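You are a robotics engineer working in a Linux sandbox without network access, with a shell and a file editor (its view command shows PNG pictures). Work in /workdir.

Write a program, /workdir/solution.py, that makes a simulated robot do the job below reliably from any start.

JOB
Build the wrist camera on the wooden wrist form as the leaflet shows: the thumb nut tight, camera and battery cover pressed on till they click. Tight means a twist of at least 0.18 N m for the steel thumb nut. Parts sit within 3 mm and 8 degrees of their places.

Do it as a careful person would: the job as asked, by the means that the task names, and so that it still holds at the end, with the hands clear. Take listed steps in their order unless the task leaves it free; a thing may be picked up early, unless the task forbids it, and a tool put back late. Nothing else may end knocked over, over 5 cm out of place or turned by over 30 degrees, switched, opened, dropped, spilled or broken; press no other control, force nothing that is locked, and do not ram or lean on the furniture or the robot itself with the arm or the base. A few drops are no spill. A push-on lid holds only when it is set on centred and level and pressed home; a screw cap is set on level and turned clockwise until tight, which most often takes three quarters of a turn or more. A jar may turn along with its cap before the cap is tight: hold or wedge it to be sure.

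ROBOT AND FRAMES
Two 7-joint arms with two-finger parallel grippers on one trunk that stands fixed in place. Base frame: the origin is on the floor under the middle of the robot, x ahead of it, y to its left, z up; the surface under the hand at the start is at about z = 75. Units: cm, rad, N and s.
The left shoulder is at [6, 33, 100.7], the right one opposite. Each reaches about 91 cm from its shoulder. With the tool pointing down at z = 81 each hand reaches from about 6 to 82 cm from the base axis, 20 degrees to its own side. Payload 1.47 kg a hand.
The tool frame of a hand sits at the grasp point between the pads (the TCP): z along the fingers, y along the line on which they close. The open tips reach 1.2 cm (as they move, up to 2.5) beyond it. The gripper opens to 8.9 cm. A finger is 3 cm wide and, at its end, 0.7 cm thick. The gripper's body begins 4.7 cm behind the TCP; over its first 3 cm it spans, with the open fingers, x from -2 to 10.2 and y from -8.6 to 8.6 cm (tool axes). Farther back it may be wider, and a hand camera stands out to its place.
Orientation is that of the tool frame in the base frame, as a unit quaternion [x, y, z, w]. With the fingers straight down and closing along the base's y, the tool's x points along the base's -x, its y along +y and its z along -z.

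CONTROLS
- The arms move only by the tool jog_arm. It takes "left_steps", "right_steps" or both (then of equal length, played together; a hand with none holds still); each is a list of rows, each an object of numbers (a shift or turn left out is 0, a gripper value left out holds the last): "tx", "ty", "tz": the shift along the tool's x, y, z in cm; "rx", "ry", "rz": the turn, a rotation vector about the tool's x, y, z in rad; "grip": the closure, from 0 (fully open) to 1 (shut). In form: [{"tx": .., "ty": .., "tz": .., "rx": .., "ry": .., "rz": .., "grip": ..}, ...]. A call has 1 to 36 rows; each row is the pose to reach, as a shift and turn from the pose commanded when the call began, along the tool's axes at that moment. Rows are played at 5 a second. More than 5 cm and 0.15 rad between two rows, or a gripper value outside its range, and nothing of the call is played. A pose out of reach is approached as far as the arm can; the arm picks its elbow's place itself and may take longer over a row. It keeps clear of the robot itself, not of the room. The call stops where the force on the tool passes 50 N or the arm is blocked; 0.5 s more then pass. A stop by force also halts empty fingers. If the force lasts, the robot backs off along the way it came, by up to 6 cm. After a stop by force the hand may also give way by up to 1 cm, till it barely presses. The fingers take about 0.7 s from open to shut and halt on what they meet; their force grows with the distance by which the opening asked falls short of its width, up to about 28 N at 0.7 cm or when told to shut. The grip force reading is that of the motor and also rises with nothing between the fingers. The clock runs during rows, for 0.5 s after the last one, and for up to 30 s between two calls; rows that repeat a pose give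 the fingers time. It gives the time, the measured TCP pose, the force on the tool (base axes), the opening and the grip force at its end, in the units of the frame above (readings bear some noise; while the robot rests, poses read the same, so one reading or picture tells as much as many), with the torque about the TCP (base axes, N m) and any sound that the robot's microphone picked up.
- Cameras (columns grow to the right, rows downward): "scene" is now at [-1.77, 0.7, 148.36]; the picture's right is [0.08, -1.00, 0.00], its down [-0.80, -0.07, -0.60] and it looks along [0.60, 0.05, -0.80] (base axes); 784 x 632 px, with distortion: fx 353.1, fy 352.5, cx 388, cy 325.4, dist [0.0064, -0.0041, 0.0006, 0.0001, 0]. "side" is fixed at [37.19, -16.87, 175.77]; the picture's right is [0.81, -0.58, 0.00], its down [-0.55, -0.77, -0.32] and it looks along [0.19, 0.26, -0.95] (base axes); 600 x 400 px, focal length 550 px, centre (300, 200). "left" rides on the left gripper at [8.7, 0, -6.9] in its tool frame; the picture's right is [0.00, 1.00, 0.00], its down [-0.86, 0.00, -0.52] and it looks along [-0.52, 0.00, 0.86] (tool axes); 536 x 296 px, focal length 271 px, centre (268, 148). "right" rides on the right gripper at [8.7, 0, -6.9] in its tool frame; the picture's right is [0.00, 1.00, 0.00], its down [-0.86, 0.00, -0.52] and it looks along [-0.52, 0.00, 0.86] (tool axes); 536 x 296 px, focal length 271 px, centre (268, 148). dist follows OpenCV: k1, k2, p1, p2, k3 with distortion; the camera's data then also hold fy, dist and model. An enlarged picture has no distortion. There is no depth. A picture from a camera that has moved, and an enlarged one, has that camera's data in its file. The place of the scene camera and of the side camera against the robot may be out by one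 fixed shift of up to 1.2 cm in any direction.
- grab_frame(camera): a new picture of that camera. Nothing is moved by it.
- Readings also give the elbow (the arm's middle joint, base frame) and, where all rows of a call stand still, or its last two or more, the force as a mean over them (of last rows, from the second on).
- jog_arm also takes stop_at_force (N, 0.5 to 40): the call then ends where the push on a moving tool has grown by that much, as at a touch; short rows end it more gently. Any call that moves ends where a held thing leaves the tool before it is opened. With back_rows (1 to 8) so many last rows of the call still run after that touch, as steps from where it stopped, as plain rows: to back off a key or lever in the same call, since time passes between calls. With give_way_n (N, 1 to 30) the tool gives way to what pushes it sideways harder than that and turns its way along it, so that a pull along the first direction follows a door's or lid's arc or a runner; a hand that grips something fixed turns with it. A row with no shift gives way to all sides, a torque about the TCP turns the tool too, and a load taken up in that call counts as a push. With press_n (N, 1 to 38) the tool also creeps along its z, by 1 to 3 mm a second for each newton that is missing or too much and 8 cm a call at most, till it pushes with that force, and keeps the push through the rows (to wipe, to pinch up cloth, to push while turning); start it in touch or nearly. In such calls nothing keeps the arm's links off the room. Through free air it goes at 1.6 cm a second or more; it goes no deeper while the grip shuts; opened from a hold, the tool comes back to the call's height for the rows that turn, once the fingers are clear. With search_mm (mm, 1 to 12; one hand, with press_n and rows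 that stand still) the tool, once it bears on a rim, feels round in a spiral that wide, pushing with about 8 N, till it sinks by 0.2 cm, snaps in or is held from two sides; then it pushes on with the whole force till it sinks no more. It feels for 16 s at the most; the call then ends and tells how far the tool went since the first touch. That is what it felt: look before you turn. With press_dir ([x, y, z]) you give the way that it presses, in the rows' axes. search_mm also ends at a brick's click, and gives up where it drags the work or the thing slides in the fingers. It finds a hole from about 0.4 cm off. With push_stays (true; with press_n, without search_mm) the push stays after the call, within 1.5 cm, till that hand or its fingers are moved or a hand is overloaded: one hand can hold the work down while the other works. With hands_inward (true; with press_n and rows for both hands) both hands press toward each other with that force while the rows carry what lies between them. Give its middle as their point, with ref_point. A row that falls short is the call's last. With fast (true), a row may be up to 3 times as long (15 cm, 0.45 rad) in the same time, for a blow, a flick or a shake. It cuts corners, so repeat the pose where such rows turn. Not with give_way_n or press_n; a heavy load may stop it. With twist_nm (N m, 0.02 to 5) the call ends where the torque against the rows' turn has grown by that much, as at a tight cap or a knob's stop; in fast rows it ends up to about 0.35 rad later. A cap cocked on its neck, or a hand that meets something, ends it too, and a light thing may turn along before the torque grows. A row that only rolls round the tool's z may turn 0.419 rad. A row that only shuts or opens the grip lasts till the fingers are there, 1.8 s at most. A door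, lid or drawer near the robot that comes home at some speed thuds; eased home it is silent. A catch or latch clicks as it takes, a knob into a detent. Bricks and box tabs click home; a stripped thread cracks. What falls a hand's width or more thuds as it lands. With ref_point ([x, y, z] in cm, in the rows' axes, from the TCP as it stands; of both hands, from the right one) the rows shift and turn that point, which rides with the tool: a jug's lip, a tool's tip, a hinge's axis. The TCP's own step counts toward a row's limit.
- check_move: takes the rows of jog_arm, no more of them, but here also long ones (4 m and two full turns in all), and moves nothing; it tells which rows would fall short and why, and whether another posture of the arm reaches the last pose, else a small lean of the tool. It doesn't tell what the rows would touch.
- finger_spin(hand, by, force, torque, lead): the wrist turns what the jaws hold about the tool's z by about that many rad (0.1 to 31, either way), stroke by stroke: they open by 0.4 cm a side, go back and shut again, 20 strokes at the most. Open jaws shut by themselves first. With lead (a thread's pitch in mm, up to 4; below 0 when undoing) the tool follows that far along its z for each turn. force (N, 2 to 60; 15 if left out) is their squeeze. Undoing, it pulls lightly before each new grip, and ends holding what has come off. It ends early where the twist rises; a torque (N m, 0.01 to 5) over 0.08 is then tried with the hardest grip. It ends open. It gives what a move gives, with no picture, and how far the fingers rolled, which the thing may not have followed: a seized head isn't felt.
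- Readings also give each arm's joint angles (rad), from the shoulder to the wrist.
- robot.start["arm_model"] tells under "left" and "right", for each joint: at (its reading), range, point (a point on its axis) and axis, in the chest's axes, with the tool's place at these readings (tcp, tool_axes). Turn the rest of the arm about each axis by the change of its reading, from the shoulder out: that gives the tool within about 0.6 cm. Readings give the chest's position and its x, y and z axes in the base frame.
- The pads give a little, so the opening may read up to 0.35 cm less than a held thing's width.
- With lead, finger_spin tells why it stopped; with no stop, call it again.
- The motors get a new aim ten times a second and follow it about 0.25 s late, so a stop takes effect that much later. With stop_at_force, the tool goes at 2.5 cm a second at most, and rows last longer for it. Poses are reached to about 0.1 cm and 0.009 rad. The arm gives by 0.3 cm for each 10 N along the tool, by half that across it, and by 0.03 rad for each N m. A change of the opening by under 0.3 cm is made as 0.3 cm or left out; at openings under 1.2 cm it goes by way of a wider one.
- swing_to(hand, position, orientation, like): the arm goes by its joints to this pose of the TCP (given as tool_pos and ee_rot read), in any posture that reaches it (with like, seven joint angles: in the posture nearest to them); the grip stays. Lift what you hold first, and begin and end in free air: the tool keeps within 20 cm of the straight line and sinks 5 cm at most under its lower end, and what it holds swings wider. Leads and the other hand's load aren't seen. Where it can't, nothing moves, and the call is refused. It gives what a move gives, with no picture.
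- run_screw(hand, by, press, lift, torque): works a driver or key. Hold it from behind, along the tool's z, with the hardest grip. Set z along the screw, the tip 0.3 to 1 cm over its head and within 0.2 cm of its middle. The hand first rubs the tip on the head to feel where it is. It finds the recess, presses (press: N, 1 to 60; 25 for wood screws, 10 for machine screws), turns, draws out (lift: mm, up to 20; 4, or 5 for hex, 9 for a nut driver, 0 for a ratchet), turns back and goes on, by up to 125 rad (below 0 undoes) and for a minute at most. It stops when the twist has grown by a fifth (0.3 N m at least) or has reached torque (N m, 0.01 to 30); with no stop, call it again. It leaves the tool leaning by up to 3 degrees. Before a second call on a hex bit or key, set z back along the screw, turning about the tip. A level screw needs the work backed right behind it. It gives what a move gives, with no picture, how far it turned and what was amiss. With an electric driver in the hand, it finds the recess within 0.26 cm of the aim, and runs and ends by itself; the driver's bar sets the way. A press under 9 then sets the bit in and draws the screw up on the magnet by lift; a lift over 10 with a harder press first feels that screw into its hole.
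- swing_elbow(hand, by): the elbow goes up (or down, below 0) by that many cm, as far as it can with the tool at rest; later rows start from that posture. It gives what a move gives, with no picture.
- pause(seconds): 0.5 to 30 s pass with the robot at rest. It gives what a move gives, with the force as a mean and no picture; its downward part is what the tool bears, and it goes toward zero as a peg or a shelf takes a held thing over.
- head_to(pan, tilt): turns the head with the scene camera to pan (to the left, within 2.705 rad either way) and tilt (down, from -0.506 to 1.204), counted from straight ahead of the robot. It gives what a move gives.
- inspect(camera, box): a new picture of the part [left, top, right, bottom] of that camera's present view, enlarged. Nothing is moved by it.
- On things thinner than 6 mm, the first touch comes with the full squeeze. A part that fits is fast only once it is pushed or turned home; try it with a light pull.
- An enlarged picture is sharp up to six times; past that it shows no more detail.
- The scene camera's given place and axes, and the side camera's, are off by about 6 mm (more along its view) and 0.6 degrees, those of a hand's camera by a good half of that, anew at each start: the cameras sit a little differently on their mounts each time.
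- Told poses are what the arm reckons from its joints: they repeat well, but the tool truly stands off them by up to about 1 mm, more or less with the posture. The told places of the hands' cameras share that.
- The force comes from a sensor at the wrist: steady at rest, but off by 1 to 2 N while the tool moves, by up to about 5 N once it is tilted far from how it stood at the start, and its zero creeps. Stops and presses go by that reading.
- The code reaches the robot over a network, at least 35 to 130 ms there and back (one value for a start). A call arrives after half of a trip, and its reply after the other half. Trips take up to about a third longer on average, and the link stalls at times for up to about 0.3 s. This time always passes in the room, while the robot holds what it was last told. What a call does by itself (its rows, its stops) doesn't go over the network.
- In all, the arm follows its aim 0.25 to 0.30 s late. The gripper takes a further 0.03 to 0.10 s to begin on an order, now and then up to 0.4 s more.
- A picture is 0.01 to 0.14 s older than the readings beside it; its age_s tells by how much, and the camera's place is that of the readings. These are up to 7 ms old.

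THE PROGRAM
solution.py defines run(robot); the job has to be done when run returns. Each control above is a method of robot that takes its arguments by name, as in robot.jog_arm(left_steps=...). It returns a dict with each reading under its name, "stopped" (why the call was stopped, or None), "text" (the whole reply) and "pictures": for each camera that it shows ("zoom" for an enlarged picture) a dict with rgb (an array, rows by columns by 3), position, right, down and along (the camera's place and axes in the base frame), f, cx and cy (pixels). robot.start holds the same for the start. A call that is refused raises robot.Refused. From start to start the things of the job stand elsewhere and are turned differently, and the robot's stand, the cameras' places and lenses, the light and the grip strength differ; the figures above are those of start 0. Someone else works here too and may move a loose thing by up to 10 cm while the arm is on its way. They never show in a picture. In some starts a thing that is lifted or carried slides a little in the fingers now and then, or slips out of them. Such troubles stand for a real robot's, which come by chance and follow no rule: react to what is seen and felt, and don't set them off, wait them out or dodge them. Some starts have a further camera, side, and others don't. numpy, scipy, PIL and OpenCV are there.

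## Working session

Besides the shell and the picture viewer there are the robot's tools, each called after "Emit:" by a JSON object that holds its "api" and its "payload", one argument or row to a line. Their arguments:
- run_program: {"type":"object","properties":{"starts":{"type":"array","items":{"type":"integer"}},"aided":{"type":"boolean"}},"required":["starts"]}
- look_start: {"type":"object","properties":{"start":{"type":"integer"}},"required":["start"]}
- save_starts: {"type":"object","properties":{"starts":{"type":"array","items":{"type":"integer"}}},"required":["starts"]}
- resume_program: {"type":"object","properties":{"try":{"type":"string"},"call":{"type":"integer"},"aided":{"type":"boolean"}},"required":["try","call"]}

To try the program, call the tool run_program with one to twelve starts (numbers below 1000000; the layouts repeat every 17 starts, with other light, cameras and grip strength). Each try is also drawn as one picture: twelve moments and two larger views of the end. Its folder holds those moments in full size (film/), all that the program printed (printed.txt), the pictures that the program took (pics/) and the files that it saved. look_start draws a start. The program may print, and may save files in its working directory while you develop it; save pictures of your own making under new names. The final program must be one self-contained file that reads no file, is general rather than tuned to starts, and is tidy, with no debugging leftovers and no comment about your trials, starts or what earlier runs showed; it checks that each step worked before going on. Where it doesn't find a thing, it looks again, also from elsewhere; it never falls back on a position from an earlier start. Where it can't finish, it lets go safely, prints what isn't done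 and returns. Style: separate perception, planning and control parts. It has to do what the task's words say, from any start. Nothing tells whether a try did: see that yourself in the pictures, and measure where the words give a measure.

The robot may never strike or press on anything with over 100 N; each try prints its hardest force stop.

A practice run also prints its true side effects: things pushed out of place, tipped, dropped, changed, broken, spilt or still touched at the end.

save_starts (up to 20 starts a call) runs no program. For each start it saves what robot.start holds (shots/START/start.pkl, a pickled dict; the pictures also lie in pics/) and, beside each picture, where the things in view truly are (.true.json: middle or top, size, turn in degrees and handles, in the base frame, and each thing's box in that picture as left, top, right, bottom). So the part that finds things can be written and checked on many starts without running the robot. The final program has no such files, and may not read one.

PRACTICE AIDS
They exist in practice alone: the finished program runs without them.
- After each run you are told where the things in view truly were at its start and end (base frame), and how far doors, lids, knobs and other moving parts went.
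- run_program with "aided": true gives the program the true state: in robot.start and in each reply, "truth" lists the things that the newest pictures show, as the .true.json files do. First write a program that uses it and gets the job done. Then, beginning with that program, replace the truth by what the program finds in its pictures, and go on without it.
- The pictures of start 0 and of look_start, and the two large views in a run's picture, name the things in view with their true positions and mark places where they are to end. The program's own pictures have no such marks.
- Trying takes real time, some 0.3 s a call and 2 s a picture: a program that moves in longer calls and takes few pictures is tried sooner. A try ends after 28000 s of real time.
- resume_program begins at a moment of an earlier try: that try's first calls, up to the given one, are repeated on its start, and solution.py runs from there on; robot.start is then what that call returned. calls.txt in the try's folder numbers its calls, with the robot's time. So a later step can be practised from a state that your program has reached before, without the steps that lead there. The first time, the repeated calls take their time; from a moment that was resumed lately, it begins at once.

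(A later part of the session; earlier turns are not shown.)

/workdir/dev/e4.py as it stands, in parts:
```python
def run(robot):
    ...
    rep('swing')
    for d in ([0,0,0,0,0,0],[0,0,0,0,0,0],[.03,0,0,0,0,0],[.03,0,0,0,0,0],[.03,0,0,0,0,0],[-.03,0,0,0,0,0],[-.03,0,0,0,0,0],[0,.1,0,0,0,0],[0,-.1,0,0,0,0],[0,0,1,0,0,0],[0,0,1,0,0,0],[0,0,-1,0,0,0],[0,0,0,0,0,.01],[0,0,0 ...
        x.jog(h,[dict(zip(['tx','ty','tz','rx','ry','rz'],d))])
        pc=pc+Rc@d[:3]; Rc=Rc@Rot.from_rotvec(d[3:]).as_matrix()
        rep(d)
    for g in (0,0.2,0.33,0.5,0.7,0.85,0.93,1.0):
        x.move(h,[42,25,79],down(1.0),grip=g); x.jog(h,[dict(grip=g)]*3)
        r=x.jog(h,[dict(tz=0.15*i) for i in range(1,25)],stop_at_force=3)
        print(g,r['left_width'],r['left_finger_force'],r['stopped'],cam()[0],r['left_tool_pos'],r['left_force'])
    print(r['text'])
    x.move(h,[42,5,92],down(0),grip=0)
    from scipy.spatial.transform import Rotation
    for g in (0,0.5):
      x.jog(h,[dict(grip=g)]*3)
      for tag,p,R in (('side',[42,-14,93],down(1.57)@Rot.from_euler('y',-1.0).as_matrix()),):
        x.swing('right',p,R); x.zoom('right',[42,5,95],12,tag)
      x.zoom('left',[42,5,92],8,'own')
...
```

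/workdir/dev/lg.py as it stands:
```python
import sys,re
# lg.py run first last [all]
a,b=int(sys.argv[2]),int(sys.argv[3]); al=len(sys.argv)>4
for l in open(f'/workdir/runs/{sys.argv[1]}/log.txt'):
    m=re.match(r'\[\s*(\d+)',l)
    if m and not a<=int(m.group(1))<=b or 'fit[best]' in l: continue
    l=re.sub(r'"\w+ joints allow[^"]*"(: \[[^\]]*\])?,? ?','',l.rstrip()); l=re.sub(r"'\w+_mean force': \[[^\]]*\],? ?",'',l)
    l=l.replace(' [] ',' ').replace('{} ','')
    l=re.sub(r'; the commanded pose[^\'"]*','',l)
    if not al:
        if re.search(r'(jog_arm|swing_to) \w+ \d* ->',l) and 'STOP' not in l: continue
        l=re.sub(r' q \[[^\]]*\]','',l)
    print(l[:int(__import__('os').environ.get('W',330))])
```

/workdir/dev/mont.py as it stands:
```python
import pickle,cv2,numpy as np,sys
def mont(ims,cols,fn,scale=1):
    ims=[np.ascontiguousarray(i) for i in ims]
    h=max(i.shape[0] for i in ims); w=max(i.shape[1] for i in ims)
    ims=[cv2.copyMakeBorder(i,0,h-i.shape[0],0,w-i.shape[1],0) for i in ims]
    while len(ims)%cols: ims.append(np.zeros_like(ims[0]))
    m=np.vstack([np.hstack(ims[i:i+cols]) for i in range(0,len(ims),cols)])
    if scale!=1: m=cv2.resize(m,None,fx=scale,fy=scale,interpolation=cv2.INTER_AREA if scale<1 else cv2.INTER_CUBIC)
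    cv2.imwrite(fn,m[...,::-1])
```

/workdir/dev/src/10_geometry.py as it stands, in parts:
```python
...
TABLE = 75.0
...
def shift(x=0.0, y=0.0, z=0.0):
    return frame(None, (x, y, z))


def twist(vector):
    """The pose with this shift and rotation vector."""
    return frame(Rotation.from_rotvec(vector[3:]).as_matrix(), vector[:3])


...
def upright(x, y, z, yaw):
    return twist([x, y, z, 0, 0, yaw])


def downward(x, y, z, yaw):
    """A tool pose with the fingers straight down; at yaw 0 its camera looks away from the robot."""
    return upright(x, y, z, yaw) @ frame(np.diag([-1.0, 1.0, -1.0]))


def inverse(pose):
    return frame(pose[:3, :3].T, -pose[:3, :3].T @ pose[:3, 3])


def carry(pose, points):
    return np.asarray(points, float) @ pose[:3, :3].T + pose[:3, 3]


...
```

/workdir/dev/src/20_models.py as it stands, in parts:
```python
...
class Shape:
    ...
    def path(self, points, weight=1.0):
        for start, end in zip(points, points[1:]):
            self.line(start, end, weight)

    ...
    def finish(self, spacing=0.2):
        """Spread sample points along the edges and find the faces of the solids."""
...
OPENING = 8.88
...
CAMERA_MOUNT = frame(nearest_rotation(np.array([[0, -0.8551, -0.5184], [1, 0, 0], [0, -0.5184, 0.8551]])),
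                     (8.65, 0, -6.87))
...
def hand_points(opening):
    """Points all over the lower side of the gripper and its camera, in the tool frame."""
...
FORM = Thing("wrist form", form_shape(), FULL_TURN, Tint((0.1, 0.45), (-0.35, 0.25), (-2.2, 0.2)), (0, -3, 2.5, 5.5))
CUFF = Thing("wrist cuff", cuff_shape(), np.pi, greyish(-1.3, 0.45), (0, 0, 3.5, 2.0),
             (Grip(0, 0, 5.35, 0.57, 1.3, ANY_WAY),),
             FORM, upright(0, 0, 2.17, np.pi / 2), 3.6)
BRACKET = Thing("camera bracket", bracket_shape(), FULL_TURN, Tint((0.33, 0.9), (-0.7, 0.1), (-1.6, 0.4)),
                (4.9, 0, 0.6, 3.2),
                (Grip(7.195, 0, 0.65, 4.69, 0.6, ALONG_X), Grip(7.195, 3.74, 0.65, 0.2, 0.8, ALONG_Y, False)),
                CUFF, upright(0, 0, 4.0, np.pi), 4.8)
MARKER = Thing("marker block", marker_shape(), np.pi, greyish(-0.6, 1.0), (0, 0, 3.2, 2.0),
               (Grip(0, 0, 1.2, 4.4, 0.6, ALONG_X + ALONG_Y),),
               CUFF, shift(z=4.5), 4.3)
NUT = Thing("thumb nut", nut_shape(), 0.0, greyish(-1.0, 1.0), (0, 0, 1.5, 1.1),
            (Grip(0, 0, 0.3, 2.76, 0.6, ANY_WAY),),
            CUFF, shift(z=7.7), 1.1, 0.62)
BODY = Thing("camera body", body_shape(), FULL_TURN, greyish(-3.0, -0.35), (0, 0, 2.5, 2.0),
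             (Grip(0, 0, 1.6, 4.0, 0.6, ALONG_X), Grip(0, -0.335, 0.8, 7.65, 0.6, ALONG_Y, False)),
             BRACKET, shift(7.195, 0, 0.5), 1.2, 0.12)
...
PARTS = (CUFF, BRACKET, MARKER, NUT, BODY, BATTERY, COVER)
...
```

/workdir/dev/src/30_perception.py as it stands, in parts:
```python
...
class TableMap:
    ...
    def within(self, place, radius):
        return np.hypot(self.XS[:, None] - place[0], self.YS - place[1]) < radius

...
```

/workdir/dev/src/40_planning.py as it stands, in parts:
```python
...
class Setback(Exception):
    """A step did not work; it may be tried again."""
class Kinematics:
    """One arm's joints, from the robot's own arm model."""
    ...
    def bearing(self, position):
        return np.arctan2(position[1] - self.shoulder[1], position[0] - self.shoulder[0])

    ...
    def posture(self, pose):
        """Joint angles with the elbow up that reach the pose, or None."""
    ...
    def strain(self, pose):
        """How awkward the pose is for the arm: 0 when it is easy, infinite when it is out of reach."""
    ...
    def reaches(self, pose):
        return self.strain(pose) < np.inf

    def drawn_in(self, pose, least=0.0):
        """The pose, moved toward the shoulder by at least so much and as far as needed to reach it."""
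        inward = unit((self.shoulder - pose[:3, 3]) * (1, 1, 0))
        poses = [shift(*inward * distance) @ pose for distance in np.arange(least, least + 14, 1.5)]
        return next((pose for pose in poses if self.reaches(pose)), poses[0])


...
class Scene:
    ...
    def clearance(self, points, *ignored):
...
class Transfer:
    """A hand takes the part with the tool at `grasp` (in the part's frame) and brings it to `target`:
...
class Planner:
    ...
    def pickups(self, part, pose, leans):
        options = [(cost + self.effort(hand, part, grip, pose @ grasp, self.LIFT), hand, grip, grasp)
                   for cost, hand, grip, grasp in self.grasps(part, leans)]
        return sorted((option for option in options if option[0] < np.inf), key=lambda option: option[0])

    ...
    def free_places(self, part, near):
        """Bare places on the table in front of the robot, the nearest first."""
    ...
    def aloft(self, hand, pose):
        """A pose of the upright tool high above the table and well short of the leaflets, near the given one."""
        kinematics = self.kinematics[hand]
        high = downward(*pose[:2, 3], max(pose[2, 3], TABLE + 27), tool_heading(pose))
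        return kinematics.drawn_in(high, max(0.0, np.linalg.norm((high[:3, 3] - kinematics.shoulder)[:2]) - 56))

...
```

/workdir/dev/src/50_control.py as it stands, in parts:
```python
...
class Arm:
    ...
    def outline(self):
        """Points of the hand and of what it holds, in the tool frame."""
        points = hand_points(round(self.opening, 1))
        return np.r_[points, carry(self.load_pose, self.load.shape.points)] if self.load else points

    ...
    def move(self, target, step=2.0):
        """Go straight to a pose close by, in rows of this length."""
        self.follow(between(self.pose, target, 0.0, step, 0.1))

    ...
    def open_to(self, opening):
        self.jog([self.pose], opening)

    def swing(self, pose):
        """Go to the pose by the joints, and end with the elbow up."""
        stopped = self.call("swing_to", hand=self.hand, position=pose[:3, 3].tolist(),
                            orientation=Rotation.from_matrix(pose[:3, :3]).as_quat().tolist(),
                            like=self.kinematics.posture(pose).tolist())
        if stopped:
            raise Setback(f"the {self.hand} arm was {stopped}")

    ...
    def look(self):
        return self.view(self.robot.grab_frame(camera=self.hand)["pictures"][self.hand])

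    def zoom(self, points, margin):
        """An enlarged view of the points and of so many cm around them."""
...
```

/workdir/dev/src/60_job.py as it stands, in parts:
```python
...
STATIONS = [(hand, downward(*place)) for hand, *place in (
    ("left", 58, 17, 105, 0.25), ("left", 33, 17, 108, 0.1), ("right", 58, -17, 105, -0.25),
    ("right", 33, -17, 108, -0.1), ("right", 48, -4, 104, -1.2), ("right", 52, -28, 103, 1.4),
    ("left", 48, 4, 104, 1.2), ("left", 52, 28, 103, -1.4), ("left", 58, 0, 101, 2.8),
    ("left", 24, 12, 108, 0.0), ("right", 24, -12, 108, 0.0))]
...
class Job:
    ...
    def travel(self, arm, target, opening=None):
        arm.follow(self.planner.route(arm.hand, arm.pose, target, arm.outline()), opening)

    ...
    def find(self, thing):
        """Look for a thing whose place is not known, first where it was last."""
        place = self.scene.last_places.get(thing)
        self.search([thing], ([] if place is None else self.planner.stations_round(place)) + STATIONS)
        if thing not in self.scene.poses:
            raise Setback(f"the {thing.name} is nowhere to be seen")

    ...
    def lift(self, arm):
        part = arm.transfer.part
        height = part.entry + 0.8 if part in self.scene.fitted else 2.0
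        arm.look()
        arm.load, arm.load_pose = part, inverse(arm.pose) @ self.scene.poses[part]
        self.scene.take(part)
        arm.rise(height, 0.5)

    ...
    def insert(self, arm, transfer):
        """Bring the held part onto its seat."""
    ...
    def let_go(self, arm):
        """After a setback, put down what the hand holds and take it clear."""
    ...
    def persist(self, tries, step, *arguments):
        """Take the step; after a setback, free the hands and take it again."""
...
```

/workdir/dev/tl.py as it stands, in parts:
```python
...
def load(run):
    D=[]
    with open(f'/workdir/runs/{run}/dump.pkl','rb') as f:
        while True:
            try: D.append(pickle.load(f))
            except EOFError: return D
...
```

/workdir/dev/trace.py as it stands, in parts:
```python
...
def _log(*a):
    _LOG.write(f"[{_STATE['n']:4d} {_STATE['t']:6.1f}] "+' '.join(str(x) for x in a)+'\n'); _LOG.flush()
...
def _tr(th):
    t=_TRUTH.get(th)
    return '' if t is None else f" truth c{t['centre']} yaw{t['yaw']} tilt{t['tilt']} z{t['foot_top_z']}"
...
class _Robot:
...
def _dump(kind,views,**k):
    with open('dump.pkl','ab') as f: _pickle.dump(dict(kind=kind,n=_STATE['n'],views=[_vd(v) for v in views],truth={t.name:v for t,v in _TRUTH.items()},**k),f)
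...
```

```bash
cd /workdir/dev; for r in ../runs/020_start*/ ../runs/019*/; do echo $r; grep -h "slipped\|left the tool" $r/log.txt | sed -E 's/ q \[[^]]*\]//' | cut -c1-260; done
```

```text
../runs/020_start10/
[ 201  249.6]    jog_arm right 20 {} -> [50.61, -16.15, 85.71] w 0.0 F [-0.3, 0.0, 0.0] M [0.0, -0.02, 0.0] ['stopped in row 11 (right hand): the held thing left the tool; the commanded pose is now the measured one'] STOP
[ 201  249.6] SETBACK in insert the thumb nut slipped out of the fingers
../runs/020_start11/
[ 228  326.1]    jog_arm right 4 {} -> [53.39, -1.07, 91.29] w 0.0 F [0.1, 0.1, 0.2] M [-0.02, 0.01, 0.01] ['stopped in row 4 (right hand): the held thing left the tool; the commanded pose is now the measured one'] STOP
[ 228  326.1] SETBACK in insert the thumb nut slipped out of the fingers
[ 455  621.9]    jog_arm right 20 {} -> [46.31, -15.26, 86.63] w 0.0 F [-0.1, -0.3, 0.4] M [0.04, -0.01, 0.01] ['stopped in row 18 (right hand): the held thing left the tool; the commanded pose is now the measured one'] STOP
[ 455  621.9] SETBACK in insert the battery cover slipped out of the fingers
../runs/020_start12/
../runs/020_start3/
[ 111  155.6]    jog_arm left 20 {} -> [71.09, 22.91, 83.47] w 0.0 F [-0.4, -0.3, -0.6] M [0.06, -0.06, -0.01] ['stopped in row 9 (left hand): the held thing left the tool; the commanded pose is now the measured one'] STOP
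[ 111  155.6] SETBACK in build the camera bracket slipped out of the fingers
../runs/020_start5/
../runs/020_start6/
[ 162  204.6]    jog_arm left 13 {} -> [51.66, 2.86, 89.59] w 0.0 F [0.5, -0.1, 0.5] M [0.01, 0.06, -0.01] ['stopped in row 10 (left hand): the held thing left the tool; the commanded pose is now the measured one'] STOP
[ 162  204.6] SETBACK in insert the marker block slipped out of the fingers
../runs/020_start8/
[ 375  514.0]    jog_arm left 20 {} -> [53.33, -3.69, 85.4] w 0.0 F [0.9, -0.2, -0.3] M [0.05, 0.13, -0.01] ['stopped in row 6 (left hand): the held thing left the tool; the commanded pose is now the measured one'] STOP
[ 375  514.0] SETBACK in insert the battery slipped out of the fingers
[ 398  546.9]    jog_arm left 3 {} -> [63.49, 10.76, 92.25] w 0.0 F [0.9, 0.2, -0.2] M [-0.01, 0.14, 0.01] ['stopped in row 3 (left hand): the held thing left the tool; the commanded pose is now the measured one'] STOP
[ 398  546.9] SETBACK in insert the battery slipped out of the fingers
../runs/020_start9/
[ 198  273.2]    jog_arm right 20 {} -> [71.78, -4.71, 90.97] w 0.0 F [0.0, 0.5, 0.1] M [-0.08, 0.02, 0.02] ['heard: thud', 'stopped in row 6 (right hand): the held thing left the tool; the commanded pose is now the measured one'] STOP
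[ 198  273.2] SETBACK in build the thumb nut slipped out of the fingers
../runs/019_start3/
[ 352  484.1]    jog_arm right 16 {} -> [75.05, -11.32, 92.21] w 0.0 F [0.2, 0.6, -0.3] M [-0.07, 0.02, -0.02] ['stopped in row 4 (right hand): the held thing left the tool; the commanded pose is now the measured one'] STOP
[ 352  484.1] SETBACK in build the camera body slipped out of the fingers
[ 370  513.0]    jog_arm right 4 {} -> [76.08, -11.4, 81.46] w 0.0 F [0.4, 0.5, -0.4] M [-0.05, 0.03, -0.04] ['stopped in row 4 (right hand): the held thing left the tool; the commanded pose is now the measured one'] STOP
[ 370  513.0] SETBACK in build the camera body slipped out of the fingers
../runs/019_start4/
```

```bash
cd /workdir/dev; grep -h "SLID" ../runs/019*/log.txt ../runs/020*/log.txt | sed -E 's/ truth.*//; s/\([^)]*\) sup/sup/' | cut -c1-130; echo; grep -n "SETBACK\|PICK\|found" ../runs/020_start6/log.txt | cut -c1-150 | sed -n '9,40p'
```

```text
[ 167  205.7] held ov80 marker block sup 0.91 slid [ 0.001  0.004  0.362  0.     0.001 -0.001] SLID 
[ 173  209.1] held ov92 marker block sup 0.90 slid [ 0.001 -0.     0.365  0.     0.    -0.   ] SLID 
[ 132  180.3] held ov139 camera bracket sup 0.69 slid [-0.001 -0.012 -0.122  0.     0.001  0.012] SLID 
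[ 135  189.5] held ov190 camera bracket sup 0.64 slid [ 0.001 -0.002  0.282  0.001  0.     0.004] SLID 
[ 137  195.0] held ov241 camera bracket sup 0.69 slid [-0.003 -0.011 -0.236  0.001  0.001  0.   ] SLID 
[ 159  239.2] held ov350 camera bracket sup 0.78 slid [ 0.001  0.003  0.607 -0.004  0.001  0.001] SLID 
[ 423  582.0] held ov492 battery sup 0.86 slid [-0.001 -0.001  0.132  0.     0.001 -0.001] SLID 
[ 384  523.1] held ov271 camera body sup 0.79 slid [-0.001 -0.     0.232 -0.     0.004  0.   ] SLID 
[ 125  147.2] held ov43 camera bracket sup 0.76 slid [-0.005  0.001  0.597 -0.004 -0.004  0.004] SLID 
[ 159  191.0] held ov80 marker block sup 0.79 slid [-0.002  0.     0.361 -0.     0.002  0.002] SLID 
[ 363  436.5] held ov240 camera body sup 0.86 slid [-0.002  0.001  0.47  -0.    -0.001 -0.002] SLID 
[ 390  479.1] held ov352 battery sup 0.70 slid [-0.001 -0.005  0.372  0.     0.    -0.002] SLID 
[ 126  173.9] held ov43 camera bracket sup 0.77 slid [ 0.001  0.008  0.407  0.004  0.004 -0.003] SLID 

53:[  83  104.6] PICK wrist cuff right 0 seat (58.51,-3.07,77.19 yaw90.1 tilt0.0) real 103
109:[ 115  142.4] PICK camera bracket right 0 seat (58.61,-3.07,81.16 yaw-89.7 tilt0.0) real 132
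167:[ 149  183.6] PICK marker block left 0 seat (58.54,-3.04,81.62 yaw90.4 tilt0.0) real 163
180:[ 162  204.6] SETBACK in insert the marker block slipped out of the fingers
188:[ 170  214.9] found marker block (45.23,10.19,75.00 yaw174.8 tilt0.0)  truth c[45.4, 10.3, 76.6] yaw174.0 tilt180 z[75.0, 78.2]
189:[ 170  214.9] PICK marker block right 0 seat (58.54,-3.04,81.62 yaw90.4 tilt0.0) real 178
247:[ 204  256.3] PICK thumb nut right 0 seat (58.56,-3.11,84.82 yaw-89.8 tilt0.0) real 203
253:[ 210  265.9] SETBACK in locate the thumb nut is no longer where it was
259:[ 222  275.2] found thumb nut (78.72,-34.80,75.00 yaw-0.1 tilt0.0)  truth c[78.7, -34.7, 75.7] yaw92.0 tilt0 z[75.0, 76.5]
260:[ 222  275.2] SETBACK in build no hand can bring the thumb nut to its place
261:[ 222  275.2] SETBACK in build no hand can bring the thumb nut to its place
262:[ 222  275.2] SETBACK in build no hand can bring the thumb nut to its place
263:[ 222  275.2] SETBACK in build no hand can bring the thumb nut to its place
264:[ 222  275.2] SETBACK in build no hand can bring the thumb nut to its place
265:[ 222  275.2] SETBACK in build no hand can bring the thumb nut to its place
266:[ 222  275.2] SETBACK in build no hand can bring the thumb nut to its place
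267:[ 222  275.2] SETBACK in build no hand can bring the thumb nut to its place
268:[ 222  275.2] SETBACK in build no hand can bring the thumb nut to its place
```

```bash
cd /workdir/dev; grep -n "not free" ../runs/020_start11/log.txt | cut -c1-100; n=$(grep -m1 "not free" ../runs/020_start11/log.txt | sed -E 's/^\[ *([0-9]+).*/\1/'); W=250 python3 lg.py 020_start11 $((n-14)) $((n+8)) all | sed -E 's/ q \[[^]]*\]//'
```

```text
226:[ 132  180.3] SETBACK in build the place chosen for the camera bracket is not free
332:[ 137  195.0] SETBACK in let_go the place chosen for the camera bracket is not free
[ 118  156.3]    jog_arm left 2 -> [55.19, 6.42, 102.1] w 8.87 F [0.0, 0.1, 0.2] M [-0.03, 0.01, 0.01] []
[ 119  161.1]    swing_to left  -> [61.67, 26.9, 102.04] w 8.87 F [-0.1, 0.2, 0.3] M [-0.04, 0.01, 0.01] []
[ 120  163.0]    jog_arm left 5 -> [65.66, 26.65, 83.95] w 1.83 F [0.1, 0.2, 0.0] M [-0.03, 0.04, 0.01] []
[ 121  163.0] locate camera bracket (67.80,18.70,75.00 yaw77.5 tilt0.0)  truth c[68.7, 22.5, 75.8] yaw78.0 tilt0 z[75.0, 76.7]
[ 122  164.6]    jog_arm left 2 -> [65.69, 26.58, 79.97] w 1.83 F [-0.1, 0.0, 0.2] M [-0.01, 0.0, 0.01] []
[ 123  164.6] locate camera bracket (67.82,18.69,75.00 yaw77.6 tilt0.0)  truth c[68.7, 22.5, 75.8] yaw78.0 tilt0 z[75.0, 76.7]
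[ 124  167.4]    jog_arm left 8 {'stop_at_force': 6} -> [65.69, 26.7, 78.17] w 1.83 F [-0.4, 0.1, 0.2] M [-0.02, -0.05, 0.01] []
[ 125  168.4]    jog_arm left 1 -> [65.71, 26.69, 78.19] w 0.28 F [-0.1, 0.0, 0.4] M [-0.01, -0.05, 0.02] []
[ 126  168.4] fit[grasp] ov37 camera bracket (67.69,18.73,75.00 yaw77.6 tilt0.0) sup 0.76 seen 0.38 moved [ 0.017  0.134 -0.002  0.     0.     0.001]  truth c[68.6, 22.5, 75.9] yaw78.0 tilt0 z[75.0, 76.7]
[ 128  170.2]    jog_arm left 4 -> [65.74, 26.68, 80.12] w 0.28 F [-0.1, 0.2, -0.4] M [-0.03, 0.02, 0.01] []
[ 129  174.7]    jog_arm left 19 -> [47.08, 18.2, 80.79] w 0.28 F [-0.3, 0.2, -0.3] M [-0.04, -0.06, 0.0] []
[ 130  174.7] held ov88 camera bracket (39.29,20.55,77.42 yaw-44.5 tilt0.4) sup 0.59 slid [-0.    -0.001  0.062  0.002  0.002 -0.007]   truth c[42.0, 18.1, 78.1] yaw-45.0 tilt3 z[76.9, 79.2]
[ 131  180.3]    jog_arm left 20 {'stop_at_force': 4} -> [47.12, 18.24, 78.58] w 0.28 F [-0.2, 0.0, 0.5] M [0.04, 0.05, 0.01] ["stopped in row 18 (left hand): the force on the tool changed by as much as w
[ 132  180.3] held ov139 camera bracket (39.42,20.75,75.46 yaw-45.9 tilt0.1) sup 0.69 slid [-0.001 -0.012 -0.122  0.     0.001  0.012] SLID  truth c[42.1, 18.2, 76.1] yaw-45.0 tilt2 z[75.0, 77.2]
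[ 132  180.3] SETBACK in build the place chosen for the camera bracket is not free
[ 133  184.7]    jog_arm left 12 -> [47.04, 18.27, 84.37] w 0.28 F [0.0, 0.1, -0.5] M [-0.01, -0.02, 0.01] []
[ 134  189.5]    jog_arm left 20 -> [38.37, 9.57, 80.57] w 0.28 F [0.1, 0.1, -0.2] M [-0.01, 0.04, 0.02] []
[ 135  189.5] held ov190 camera bracket (41.96,2.22,77.20 yaw89.6 tilt0.1) sup 0.64 slid [ 0.001 -0.002  0.282  0.001  0.     0.004] SLID  truth c[42.1, 6.1, 78.0] yaw90.0 tilt2 z[77.0, 79.1]
[ 136  195.0]    jog_arm left 20 {'stop_at_force': 4} -> [38.39, 9.52, 78.47] w 0.28 F [-0.1, 0.1, 0.3] M [-0.08, 0.0, 0.0] ["stopped in row 17 (left hand): the force on the tool changed by as much as was
[ 137  195.0] held ov241 camera bracket (42.04,2.18,75.32 yaw89.8 tilt0.4) sup 0.69 slid [-0.003 -0.011 -0.236  0.001  0.001  0.   ] SLID  truth c[42.2, 6.0, 76.0] yaw90.0 tilt2 z[75.0, 77.0]
[ 137  195.0] SETBACK in let_go the place chosen for the camera bracket is not free
[ 138  199.4]    jog_arm left 12 -> [38.45, 9.54, 84.29] w 0.28 F [-0.1, 0.1, -0.7] M [-0.01, 0.0, 0.02] []
[ 139  201.1]    jog_arm left 4 -> [32.22, 0.51, 80.57] w 0.28 F [0.1, 0.1, -0.4] M [-0.03, 0.04, 0.01] []
[ 140  201.1] held ov292 camera bracket (35.93,-6.78,77.29 yaw90.2 tilt0.3) sup 0.65 slid [ 0.    -0.003  0.081  0.002  0.002 -0.002]   truth c[36.0, -2.9, 78.0] yaw91.0 tilt2 z[77.0, 79.0]
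```

```bash
cd /workdir/dev; cat build.sh; cat dd.py dv.py tl.py; cat ed.py
```

```text
#!/bin/bash
# build.sh [dev]
cd /workdir/dev
python3 - "$@" <<'P'
import glob,sys
s='\n\n'.join(open(f).read().rstrip('\n')+'\n' for f in sorted(glob.glob('src/*.py')))
for extra in sys.argv[1:]: s+=open(extra+'.py').read()
open('/workdir/solution.py','w').write(s)
compile(s,'solution.py','exec')
P
from dv import *
from tl import load
BY={t.name:t for t in (FORM,*PARTS)}
def mkview(d):
    cam=Camera(); cam.correction=d['corr']; cam.table_colour=d['tc']; cam.calibrated=True
    T=d['told']; v=View(dict(rgb=cv2.imdecode(d['rgb'],1),f=d['f'],cx=d['c'][0]+.5,cy=d['c'][1]+.5,right=T[:3,0],down=T[:3,1],along=T[:3,2],position=T[:3,3]),cam,d['op'])
    v.blockers+=[(BY[n].shape,P) for n,P in d['load']]; return v
import glob,pickle,time,sys
for f in sorted(glob.glob('/workdir/dev/src/*.py')): exec(compile(open(f).read(),f,'exec'))
from mont import mont
np.set_printoptions(precision=2,suppress=True,linewidth=170)
TN=dict(marker='marker block',battery='camera battery',cover='battery cover',nut='steel thumb nut',cuff='wrist cuff',bracket='camera bracket',body='camera body')
def true_pose(n,t):
    off={'bracket':(3.77,0),'body':(0,-0.335)}.get(n,(0,0))
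    return upright(t['centre'][0],t['centre'][1],t['foot_top_z'][0],np.radians(t['yaw']))@shift(-off[0],-off[1],0)
def overlay(view,items,others=()):
    im=view.rgb.copy()
    for k,(sh,T) in enumerate(items):
        if T is None: continue
        _,px,_,_=visible_edges(view,sh,T,others)
        for u in px: cv2.circle(im,(int(round(u[0]*4)),int(round(u[1]*4))),3,[(0,255,0),(255,0,255),(0,255,255)][k%3],-1,shift=2)
    return im
import pickle,sys,numpy as np
def load(run):
    D=[]
    with open(f'/workdir/runs/{run}/dump.pkl','rb') as f:
        while True:
            try: D.append(pickle.load(f))
            except EOFError: return D
if __name__=='__main__':
  for run in sys.argv[1:]:
    print(run); last=None
    for d in load(run):
        if d['kind']=='cal': print('form',d['pose'][:2,3].round(2))
        s=' | '.join(f"{k.split()[-1]} {t['centre'][0]:.2f},{t['centre'][1]:.2f} y{t['yaw']:.1f} t{t['tilt']:.1f}" for k,t in d['truth'].items() if t['foot_top_z'][0]>77 and k in('wrist cuff','camera bracket','marker block') and t['foot_top_z'][0]<{'wrist cuff':77.3,'camera bracket':81.3,'marker block':81.8}[k])
        if s!=last: print(d['n'],d['kind'],d.get('name',''),s)
        last=s
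def sub(f,a,b):
    f='/workdir/dev/src/'+f; s=open(f).read(); assert s.count(a)==1,(f,a,s.count(a)); open(f,'w').write(s.replace(a,b))
def cut(f,a,b,new):
    f='/workdir/dev/src/'+f; s=open(f).read(); i=s.index(a); j=s.index(b,i) if b else len(s); open(f,'w').write(s[:i]+new+s[j:])
G,M,P,L,C,J='10_geometry.py','20_models.py','30_perception.py','40_planning.py','50_control.py','60_job.py'
```

```bash
cd /workdir/dev; cat > xdrop.py <<'E'

# ---- experiment: drop parts on purpose and picture them ----
def _shoot(job,part,place,tag):
    arm=min(job.arms.values(),key=lambda a:np.linalg.norm((place-a.kinematics.shoulder)[:2]))
    k=arm.kinematics; wide=[]; zooms=[]
    for roll,height,slant in ((0.8,25,0.3),(2.0,21,0.45),(3.3,24,0.25),(4.6,21,0.45),(5.4,25,0.3)):
        yaw=k.bearing(place)+k.side*roll
        pose=k.drawn_in(downward(*place[:2],TABLE+height,yaw)@shift(x=(height+4)*slant-CAMERA_MOUNT[0,3]))
        if not(k.reaches(pose) and job.scene.clearance(carry(pose,hand_points(OPENING)))>2): continue
        (job.travel if wide else job.send)(arm,pose,OPENING)
        wide.append(arm.look())
        zooms.append(arm.zoom(np.array([_TRUTH[part]['centre']]),part.shape.radius+1.5))
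    _log('SAMPLE',tag,part.name,len(wide),_tr(part))
    _dump('drop',wide+zooms,name=part.name,tag=tag,place=place,poses={t.name:p for t,p in job.scene.poses.items()},fitted=[t.name for t in job.scene.fitted],feet=job.scene.table.leaflet_feet)
def _experiment(robot):
    rng=np.random.default_rng(int(abs(robot.start['left_tool_pos'][0]*1e4+robot.start['right_tool_pos'][1]*1e2))+SEED)
    job=Job(robot); s=job
    s.persist(3,s.park,*s.arms.values())
    for step,arm in product((s.learn_table,s.calibrate_camera),s.arms.values()): s.persist(3,step,arm)
    s.persist(3,s.search,PARTS,STATIONS,4)
    stage=0 if MODE=='A' else int(rng.integers(0,7))
    for part in PARTS[:stage]: s.persist(5,s.build,part)
    rest=list(PARTS[stage:])
    if MODE=='A': rng.shuffle(rest)
    for count,part in enumerate(rest):
        try:
            for a in s.arms.values(): s.let_go(a)
            if part not in s.scene.poses: s.find(part)
            opts=s.planner.pickups(part,s.scene.poses[part],s.planner.LEANS)
            if not opts: continue
            _,hand,grip,grasp=opts[0]; arm=s.arms[hand]; k=arm.kinematics
            s.grasp(arm,Transfer(part,hand,grip,grasp,np.eye(4),False)); s.lift(arm)
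            if MODE=='B' and count<3:
                seat=s.scene.poses[FORM]@({CUFF:CUFF.seat,BRACKET:CUFF.seat@BRACKET.seat,MARKER:CUFF.seat@MARKER.seat,NUT:CUFF.seat@NUT.seat}.get(part) if part in PARTS[:4] else CUFF.seat@BRACKET.seat@BODY.seat@(np.eye(4) if part is BODY else part.seat))
                a=rng.uniform(0,6.28); r=rng.uniform(0.5,5)
                cands=[shift(r*np.cos(a),r*np.sin(a),part.entry+1.3+h)@seat@upright(0,0,0,y)@inverse(arm.load_pose) for h in(0,2,4,6) for y in(0,np.pi)]
                tool=next((p for p in cands if k.reaches(p) and s.scene.clearance(carry(p,arm.outline()))>0.6),None)
                if tool is None: raise Setback('no pose')
                s.travel(arm,tool)
            else:
                free=list(s.planner.free_places(part,np.array([45,12*k.side])))[:8]
                x,y=free[rng.integers(len(free))]
                s.travel(arm,downward(x,y,TABLE+22,0))
                for _ in range(20):
                    tool=downward(x,y,TABLE+rng.uniform(13,16),k.bearing((x,y))+rng.uniform(-.5,.5))@twist([0,0,0,0,-rng.uniform(.7,1.1),0])@upright(0,0,0,rng.choice([0,1.5,-1.5,2.4,-2.4]))
                    if k.reaches(tool) and carry(tool,arm.outline())[:,2].min()>TABLE+4 and s.scene.clearance(carry(tool,arm.outline()))>3: break
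                else: raise Setback('no pose')
                arm.swing(shift(z=8)@tool if k.reaches(shift(z=8)@tool) else tool); arm.move(tool,3)
            place=arm.pose[:3,3].copy(); arm.load=None; arm.transfer=None
            arm.open_to(min(OPENING,grip.width+2.5)); robot.pause(seconds=1.5)
            arm.move(k.drawn_in(shift(z=10)@arm.pose),3)
            arm.swing(s.planner.aloft(hand,downward(*arm.pose[:3,3],k.bearing(place))))
            _shoot(s,part,place,MODE+str(stage))
            c=_TRUTH[part]['centre']; s.scene.table.bare[s.scene.table.within(c,5)]=0
        except Setback as e: _log('exp setback',e)
    job.finish()
def run(robot):
    try: _experiment(_Robot(robot))
    except Exception: _log(_tb.format_exc()); print('CRASH',_tb.format_exc()[-200:])
E
python3 - <<'E'
import sys; sys.path.insert(0,'/workdir/dev')
from dv import *
# which sign of lean puts the camera up?
T=downward(0,0,0,0)@twist([0,0,0,0,-1.0,0]); print(carry(T,[[8.7,0,-6.9]]),T[:3,2])
d=pickle.load(open('sv/17.pkl','rb')); st=d if 'arm_model' in d else d.get('start',d)
print(st.keys())
E
```

```text
[[-10.51   0.    -3.59]] [ 0.84  0.   -0.54]Traceback (most recent call last):
  File "<stdin>", line 5, in <module>
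AttributeError: 'tuple' object has no attribute 'get'
```

```bash
cd /workdir/dev; sed -i 's/k.bearing((x,y))+rng.uniform(-.5,.5))@twist(\[0,0,0,0,-rng.uniform(.7,1.1),0\])/k.bearing((x,y))+np.pi+rng.uniform(-.5,.5))@twist([0,0,0,0,rng.uniform(.7,1.1),0])/; s/s.travel(arm,downward(x,y,TABLE+22,0))/s.travel(arm,downward(x,y,TABLE+22,k.bearing((x,y))+k.side*2.5))/; s/downward(\*arm.pose\[:3,3\],k.bearing(place))/downward(*arm.pose[:3,3],k.bearing(place)+k.side*2)/' xdrop.py
echo "
MODE='A';SEED=0" > mA.py; echo "
MODE='B';SEED=0" > mB.py
python3 - <<'E'
import sys; sys.path.insert(0,'/workdir/dev')
from dv import *
d=pickle.load(open('sv/17.pkl','rb')); print(type(d),[type(x) for x in d]); st=d[0]
k=Kinematics(st,'right'); print(k.limits); print(k.points); print(k.axes); print(k.tool)
print(np.linalg.norm(k.points-k.tool[:3,3],axis=1))
for x in (36,45,57,70,80,88):
  for lean in (0,.5,1.05,1.3,-.5):
    T=downward(x,-15,77.5,k.bearing((x,-15))+np.pi)@twist([0,0,0,0,lean,0]); print(x,lean,k.posture(T),k.strain(T))
E
./build.sh trace xdrop mA
```

```text
<class 'tuple'> [<class 'list'>, <class 'dict'>]Traceback (most recent call last):
  File "<stdin>", line 4, in <module>
  File "/workdir/dev/src/40_planning.py", line 13, in __init__
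    model = start["arm_model"][hand]
            ~~~~~^^^^^^^^^^^^^
TypeError: list indices must be integers or slices, not str
```

```bash
cd /workdir/dev; python3 - <<'E'
import sys; sys.path.insert(0,'/workdir/dev')
from dv import *
st=pickle.load(open('/workdir/shots/17/start.pkl','rb'))
k=Kinematics(st,'right'); print(k.limits); print(k.points); print(k.axes); print(k.tool)
print(np.linalg.norm(k.points-k.tool[:3,3],axis=1))
for x in (36,45,57,70,80,88):
  for lean in (0,.5,1.05,1.3,-.5):
    T=downward(x,-15,77.5,k.bearing((x,-15))+np.pi)@twist([0,0,0,0,lean,0]); print(x,lean,k.posture(T),k.strain(T))
E
./build.sh trace xdrop mA
```

```text
Traceback (most recent call last):
  File "<stdin>", line 3, in <module>
FileNotFoundError: [Errno 2] No such file or directory: '/workdir/shots/17/start.pkl'
```

```bash
cd /workdir/dev; python3 - <<'E'
import sys; sys.path.insert(0,'/workdir/dev')
from dv import *
st=pickle.load(open('sv/17.pkl','rb'))[1]; print(st.keys())
E
ls /workdir /workdir/shots | head -60; grep -l "arm_model\|Kinematics(" *.py
```

```text
dict_keys(['wrist cuff', 'camera bracket', 'marker block', 'camera battery', 'steel thumb nut', 'camera body', 'battery cover', 'charging box lid', 'leaflet'])
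/workdir:
dev
pics
runs
shots
solution.py
start0

/workdir/shots:
0
1
10
11
12
13
14
15
16
2
3
4
5
6
7
8
9
e5.py
kin.py
sol_013.py
t1.py
t6.py
```

```bash
cd /workdir/dev; python3 - <<'E'
import sys; sys.path.insert(0,'/workdir/dev')
from dv import *
st=pickle.load(open('/workdir/shots/0/start.pkl','rb'))
k=Kinematics(st,'right'); print(k.limits.T); print(np.linalg.norm(k.points-k.tool[:3,3],axis=1))
for x in (36,45,57,70,80,88):
  for lean in (0,.5,1.05,1.3,-.5):
    T=downward(x,-15,77.5,k.bearing((x,-15))+np.pi)@twist([0,0,0,0,lean,0]); print(x,lean,k.posture(T),round(k.strain(T),2))
E
./build.sh trace xdrop mA
```

```text
[[-3.05 -2.02 -3.05 -0.05 -3.05 -1.66 -3.05]
 [ 3.05  2.06  3.05  3.16  3.05  3.11  3.05]]
[39.7  39.7  50.82 46.95 25.82 25.82 14.98]
36 0 [ 0.54  0.02  0.    2.68 -0.    0.44 -0.  ] 0.25
36 0.5 [ 0.54  0.08  0.    3.03 -0.   -0.47  0.  ] 0.94
36 1.05 [ 0.54  0.93  0.    2.93 -0.   -1.77 -0.  ] inf
36 1.3 [ 0.54  1.23  0.    2.75 -0.   -2.14 -0.  ] inf
36 -0.5 [ 0.54  0.33  0.    2.21 -0.    1.1  -0.  ] 0.0
45 0 [ 0.43  0.22  0.    2.4  -0.    0.52 -0.  ] 0.0
45 0.5 [ 0.43  0.22  0.    2.77 -0.   -0.35  0.  ] 0.42
45 1.05 [ 0.43  0.79  0.    2.77 -0.   -1.47  0.  ] 0.82
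45 1.3 [ 0.43  1.07  0.    2.61 -0.   -1.85 -0.  ] inf
45 -0.5 [ 0.43  0.54  0.    1.88 -0.    1.23 -0.  ] 0.0
57 0 [ 0.34  0.51  0.    1.95  0.    0.68 -0.  ] 0.0
57 0.5 [ 0.34  0.42  0.    2.38 -0.   -0.16  0.  ] 0.0
57 1.05 [ 0.34  0.77  0.    2.46 -0.   -1.14  0.  ] 0.16
57 1.3 [ 0.34  1.01  0.    2.34 -0.   -1.5   0.  ] 0.89
57 -0.5 [ 0.34  0.9   0.    1.24 -0.    1.5  -0.  ] 0.0
70 0 [ 0.27  0.89  0.    1.27  0.    0.98 -0.  ] 0.0
70 0.5 [ 0.27  0.69  0.    1.87  0.    0.08 -0.  ] 0.0
70 1.05 [ 0.27  0.9   0.    2.02 -0.   -0.83  0.  ] 0.0
70 1.3 [ 0.27  1.09  0.    1.92 -0.   -1.17  0.  ] 0.22
70 -0.5 None inf
80 0 None inf
80 0.5 [ 0.24  0.97  0.    1.34  0.    0.33 -0.  ] 0.0
80 1.05 [ 0.24  1.08  0.    1.59 -0.   -0.57  0.  ] 0.0
80 1.3 [ 0.24  1.25  0.    1.48 -0.   -0.89  0.  ] 0.0
80 -0.5 None inf
88 0 None inf
88 0.5 None inf
88 1.05 [ 0.22  1.32  0.    1.07 -0.   -0.3   0.  ] 0.0
88 1.3 [ 0.22  1.51  0.    0.91 -0.   -0.57  0.  ] 0.48
88 -0.5 None inf
```

Emit:
{"api": "run_program", "payload": {
  "starts": [0,1,2,7,13,14],
  "aided": true
}}

```text
start 0: the program ran to its end; ended at 355 s after 234 calls; force stops 0; side effects: none; picture: runs/021_start0/film.png
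truly, at the start (base frame, cm): wrist cuff middle [48.8, 1.7, 79.4], turned -91.0 degrees; camera bracket middle [43.7, 13.6, 75.8], turned 172.0 degrees; marker block middle [53.5, 31.6, 76.6], turned 98.0 degrees; camera battery middle [48.0, -6.7, 76.3], turned -105.0 degrees; steel thumb nut middle [69.3, -9.6, 75.7], turned -105.0 degrees; camera body middle [65.1, 14.2, 76.7], turned 159.0 degrees; battery cover middle [65.5, -28.0, 75.8], turned 135.0 degrees; charging box lid middle [62.5, -39.5, 76.7], turned 0.0 degrees
truly, at the end (base frame, cm): wrist cuff middle [40.4, 8.5, 76.9], turned 141.0 degrees; camera bracket middle [47.9, 18.9, 75.8], turned 163.0 degrees; marker block middle [31.3, 5.6, 76.6], turned -36.0 degrees; camera battery middle [42.0, -3.2, 76.3], turned -179.0 degrees; steel thumb nut middle [43.5, -13.3, 75.7], turned -54.0 degrees; camera body middle [56.9, 17.9, 76.7], turned 0.0 degrees; battery cover middle [56.8, -21.1, 75.8], turned 0.0 degrees; drive card middle [40.0, 57.3, 77.1], turned 0.0 degrees; cooler fan middle [28.5, 60.0, 75.6], turned -100.0 degrees; memory stick middle [40.0, 60.9, 77.4], turned -90.0 degrees; card holder middle [40.0, 63.5, 76.0], turned -90.0 degrees; black thumb nut middle [50.0, 58.5, 75.7], turned 90.0 degrees; heat sink middle [28.5, 70.0, 76.0], turned -84.0 degrees; charging box lid middle [62.5, -39.5, 76.7], turned 0.0 degrees

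start 1: the program ran to its end; ended at 253 s after 173 calls; force stops 0; side effects: wc bracket is still touched; picture: runs/021_start1/film.png
truly, at the start (base frame, cm): wrist cuff middle [40.0, 14.6, 79.4], turned -58.0 degrees; camera bracket middle [67.2, 31.0, 75.8], turned -96.0 degrees; marker block middle [50.3, 29.0, 76.6], turned -104.0 degrees; camera battery middle [65.0, 9.5, 76.3], turned 51.0 degrees; steel thumb nut middle [61.4, -15.4, 75.7], turned 74.0 degrees; camera body middle [39.9, -18.2, 76.7], turned -122.0 degrees; battery cover middle [50.8, -11.9, 75.8], turned -140.0 degrees; charging box lid middle [62.5, -39.5, 76.7], turned 0.0 degrees
truly, at the end (base frame, cm): wrist cuff middle [40.0, 14.6, 79.4], turned -58.0 degrees; camera bracket middle [67.2, 30.9, 77.9], turned -96.0 degrees; marker block middle [45.0, -0.2, 76.6], turned -77.0 degrees; camera battery middle [56.9, 15.0, 76.3], turned -1.0 degrees; steel thumb nut middle [57.1, -18.0, 75.7], turned 75.0 degrees; camera body middle [39.1, -9.1, 76.7], turned -1.0 degrees; battery cover middle [50.8, -11.9, 75.8], turned -140.0 degrees; black thumb nut middle [55.5, 58.5, 75.7], turned 90.0 degrees; black thumb nut middle [50.0, 58.5, 75.7], turned 90.0 degrees; leaflet middle [85.2, -4.2, 88.3], turned -96.0 degrees; charging box lid middle [62.5, -39.5, 76.7], turned 0.0 degrees
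CRASH om/_generator.pyx", line 677, in numpy.random._generator.Generator.integers
  File "numpy/random/_bounded_integers.pyx", line 1334, in numpy.random._bounded_integers._rand_int64
ValueError: high <= 0

start 2: the program ran to its end; ended at 452 s after 308 calls; force stops 0; side effects: none; picture: runs/021_start2/film.png
truly, at the start (base frame, cm): wrist cuff middle [69.2, 22.0, 79.4], turned -29.0 degrees; camera bracket middle [74.5, 7.0, 75.8], turned -81.0 degrees; marker block middle [70.2, 37.5, 76.6], turned -148.0 degrees; camera battery middle [48.3, 19.7, 76.3], turned -65.0 degrees; steel thumb nut middle [51.3, -11.0, 75.7], turned -169.0 degrees; camera body middle [61.4, -8.4, 76.7], turned -118.0 degrees; battery cover middle [63.9, -23.9, 75.8], turned -44.0 degrees
truly, at the end (base frame, cm): wrist cuff middle [36.1, -3.0, 79.4], turned -45.0 degrees; camera bracket middle [40.0, 6.5, 75.8], turned 143.0 degrees; marker block middle [42.3, -5.7, 76.6], turned 154.0 degrees; camera battery middle [61.3, 19.2, 76.3], turned 98.0 degrees; steel thumb nut middle [43.3, -12.1, 75.7], turned 119.0 degrees; camera body middle [57.0, -11.7, 77.0], turned 164.0 degrees; battery cover middle [46.1, 26.5, 75.8], turned -116.0 degrees; drive card middle [45.0, 62.3, 77.1], turned 0.0 degrees; cooler fan middle [33.5, 65.0, 75.6], turned -100.0 degrees; memory stick middle [45.0, 65.9, 77.4], turned -90.0 degrees; card holder middle [45.0, 68.5, 76.0], turned -90.0 degrees

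start 7: the program ran to its end; ended at 346 s after 245 calls; force stops 0; side effects: none; picture: runs/021_start7/film.png
truly, at the start (base frame, cm): wrist cuff middle [52.0, -1.3, 79.4], turned -90.0 degrees; camera bracket middle [55.4, 13.1, 75.8], turned 160.0 degrees; marker block middle [66.1, 21.4, 76.6], turned 177.0 degrees; camera battery middle [59.4, -16.8, 76.3], turned -141.0 degrees; steel thumb nut middle [57.9, -1.2, 75.7], turned -30.0 degrees; camera body middle [75.5, 13.2, 76.7], turned -1.0 degrees; battery cover middle [58.7, -24.4, 75.8], turned 122.0 degrees; charging box lid middle [72.5, -39.5, 76.7], turned 0.0 degrees; charging box middle [67.0, -62.0, 79.1], turned -90.0 degrees
truly, at the end (base frame, cm): wrist cuff middle [39.9, 6.0, 76.9], turned 71.0 degrees; camera bracket middle [41.9, -18.0, 75.8], turned 90.0 degrees; marker block middle [45.9, 24.2, 76.6], turned 59.0 degrees; camera battery middle [54.0, -15.0, 76.3], turned -180.0 degrees; steel thumb nut middle [47.8, 5.9, 75.7], turned -30.0 degrees; camera body middle [75.9, 13.0, 76.7], turned -1.0 degrees; battery cover middle [39.2, -4.0, 75.8], turned -107.0 degrees; cooler fan middle [38.5, 60.0, 75.6], turned -100.0 degrees; drive card middle [50.0, 57.3, 77.1], turned 0.0 degrees; memory stick middle [50.0, 60.9, 77.4], turned -90.0 degrees; card holder middle [50.0, 63.5, 76.0], turned -90.0 degrees; heat sink middle [38.5, 70.0, 76.0], turned -84.0 degrees

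start 13: the program ran to its end; ended at 367 s after 254 calls; force stops 0; side effects: wc camera is still touched; picture: runs/021_start13/film.png
truly, at the start (base frame, cm): wrist cuff middle [68.3, 11.0, 79.4], turned 160.0 degrees; camera bracket middle [75.6, 33.8, 75.8], turned 112.0 degrees; marker block middle [42.8, 18.6, 76.6], turned -109.0 degrees; camera battery middle [56.4, 24.0, 76.3], turned -51.0 degrees; steel thumb nut middle [56.8, -4.4, 75.7], turned 76.0 degrees; camera body middle [44.0, -1.3, 76.7], turned -179.0 degrees; battery cover middle [51.6, -16.4, 75.8], turned 123.0 degrees; charging box lid middle [62.5, -29.5, 76.7], turned 0.0 degrees
truly, at the end (base frame, cm): wrist cuff middle [39.0, 8.9, 79.4], turned 0.0 degrees; camera bracket middle [34.6, -20.4, 75.8], turned -44.0 degrees; marker block middle [44.4, 17.9, 77.2], turned 0.0 degrees; camera battery middle [46.1, -13.8, 76.3], turned 41.0 degrees; steel thumb nut middle [36.4, 1.4, 75.7], turned 146.0 degrees; camera body middle [43.9, -1.3, 78.8], turned -179.0 degrees; battery cover middle [52.4, -16.9, 75.8], turned 134.0 degrees; charging box lid middle [62.5, -29.5, 76.7], turned 0.0 degrees; leaflet middle [85.0, 2.8, 88.3], turned -92.0 degrees; drive card middle [40.0, 67.3, 77.1], turned 0.0 degrees; cooler fan middle [28.5, 70.0, 75.6], turned -100.0 degrees; memory stick middle [40.0, 70.9, 77.4], turned -90.0 degrees
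CRASH om/_generator.pyx", line 677, in numpy.random._generator.Generator.integers
  File "numpy/random/_bounded_integers.pyx", line 1334, in numpy.random._bounded_integers._rand_int64
ValueError: high <= 0

start 14: the program ran to its end; ended at 410 s after 293 calls; force stops 0; side effects: none; picture: runs/021_start14/film.png
truly, at the start (base frame, cm): wrist cuff middle [44.7, 13.8, 79.4], turned -145.0 degrees; camera bracket middle [64.0, 18.4, 75.8], turned 80.0 degrees; marker block middle [52.2, 21.6, 76.6], turned -92.0 degrees; camera battery middle [50.2, -9.8, 76.3], turned 4.0 degrees; steel thumb nut middle [70.4, -23.6, 75.7], turned 50.0 degrees; camera body middle [70.8, -8.2, 76.7], turned 31.0 degrees; battery cover middle [56.4, -18.2, 75.8], turned -55.0 degrees
truly, at the end (base frame, cm): wrist cuff middle [40.8, -2.6, 77.2], turned -82.0 degrees; camera bracket middle [35.2, -20.6, 75.8], turned -57.0 degrees; marker block middle [42.9, 18.1, 76.6], turned 0.0 degrees; camera battery middle [43.9, -5.3, 76.3], turned -54.0 degrees; steel thumb nut middle [20.8, -9.1, 76.4], turned 173.0 degrees; camera body middle [45.8, -10.6, 77.0], turned 101.0 degrees; battery cover middle [48.0, -21.0, 75.8], turned -180.0 degrees; drive card middle [40.0, 57.3, 77.1], turned 0.0 degrees; cooler fan middle [28.5, 60.0, 75.6], turned -100.0 degrees; memory stick middle [40.0, 60.9, 77.4], turned -90.0 degrees; card holder middle [40.0, 63.5, 76.0], turned -90.0 degrees; black thumb nut middle [50.0, 58.5, 75.7], turned 90.0 degrees; heat sink middle [28.5, 70.0, 76.0], turned -84.0 degrees; charging box lid middle [62.5, -39.5, 76.7], turned 0.0 degrees
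```

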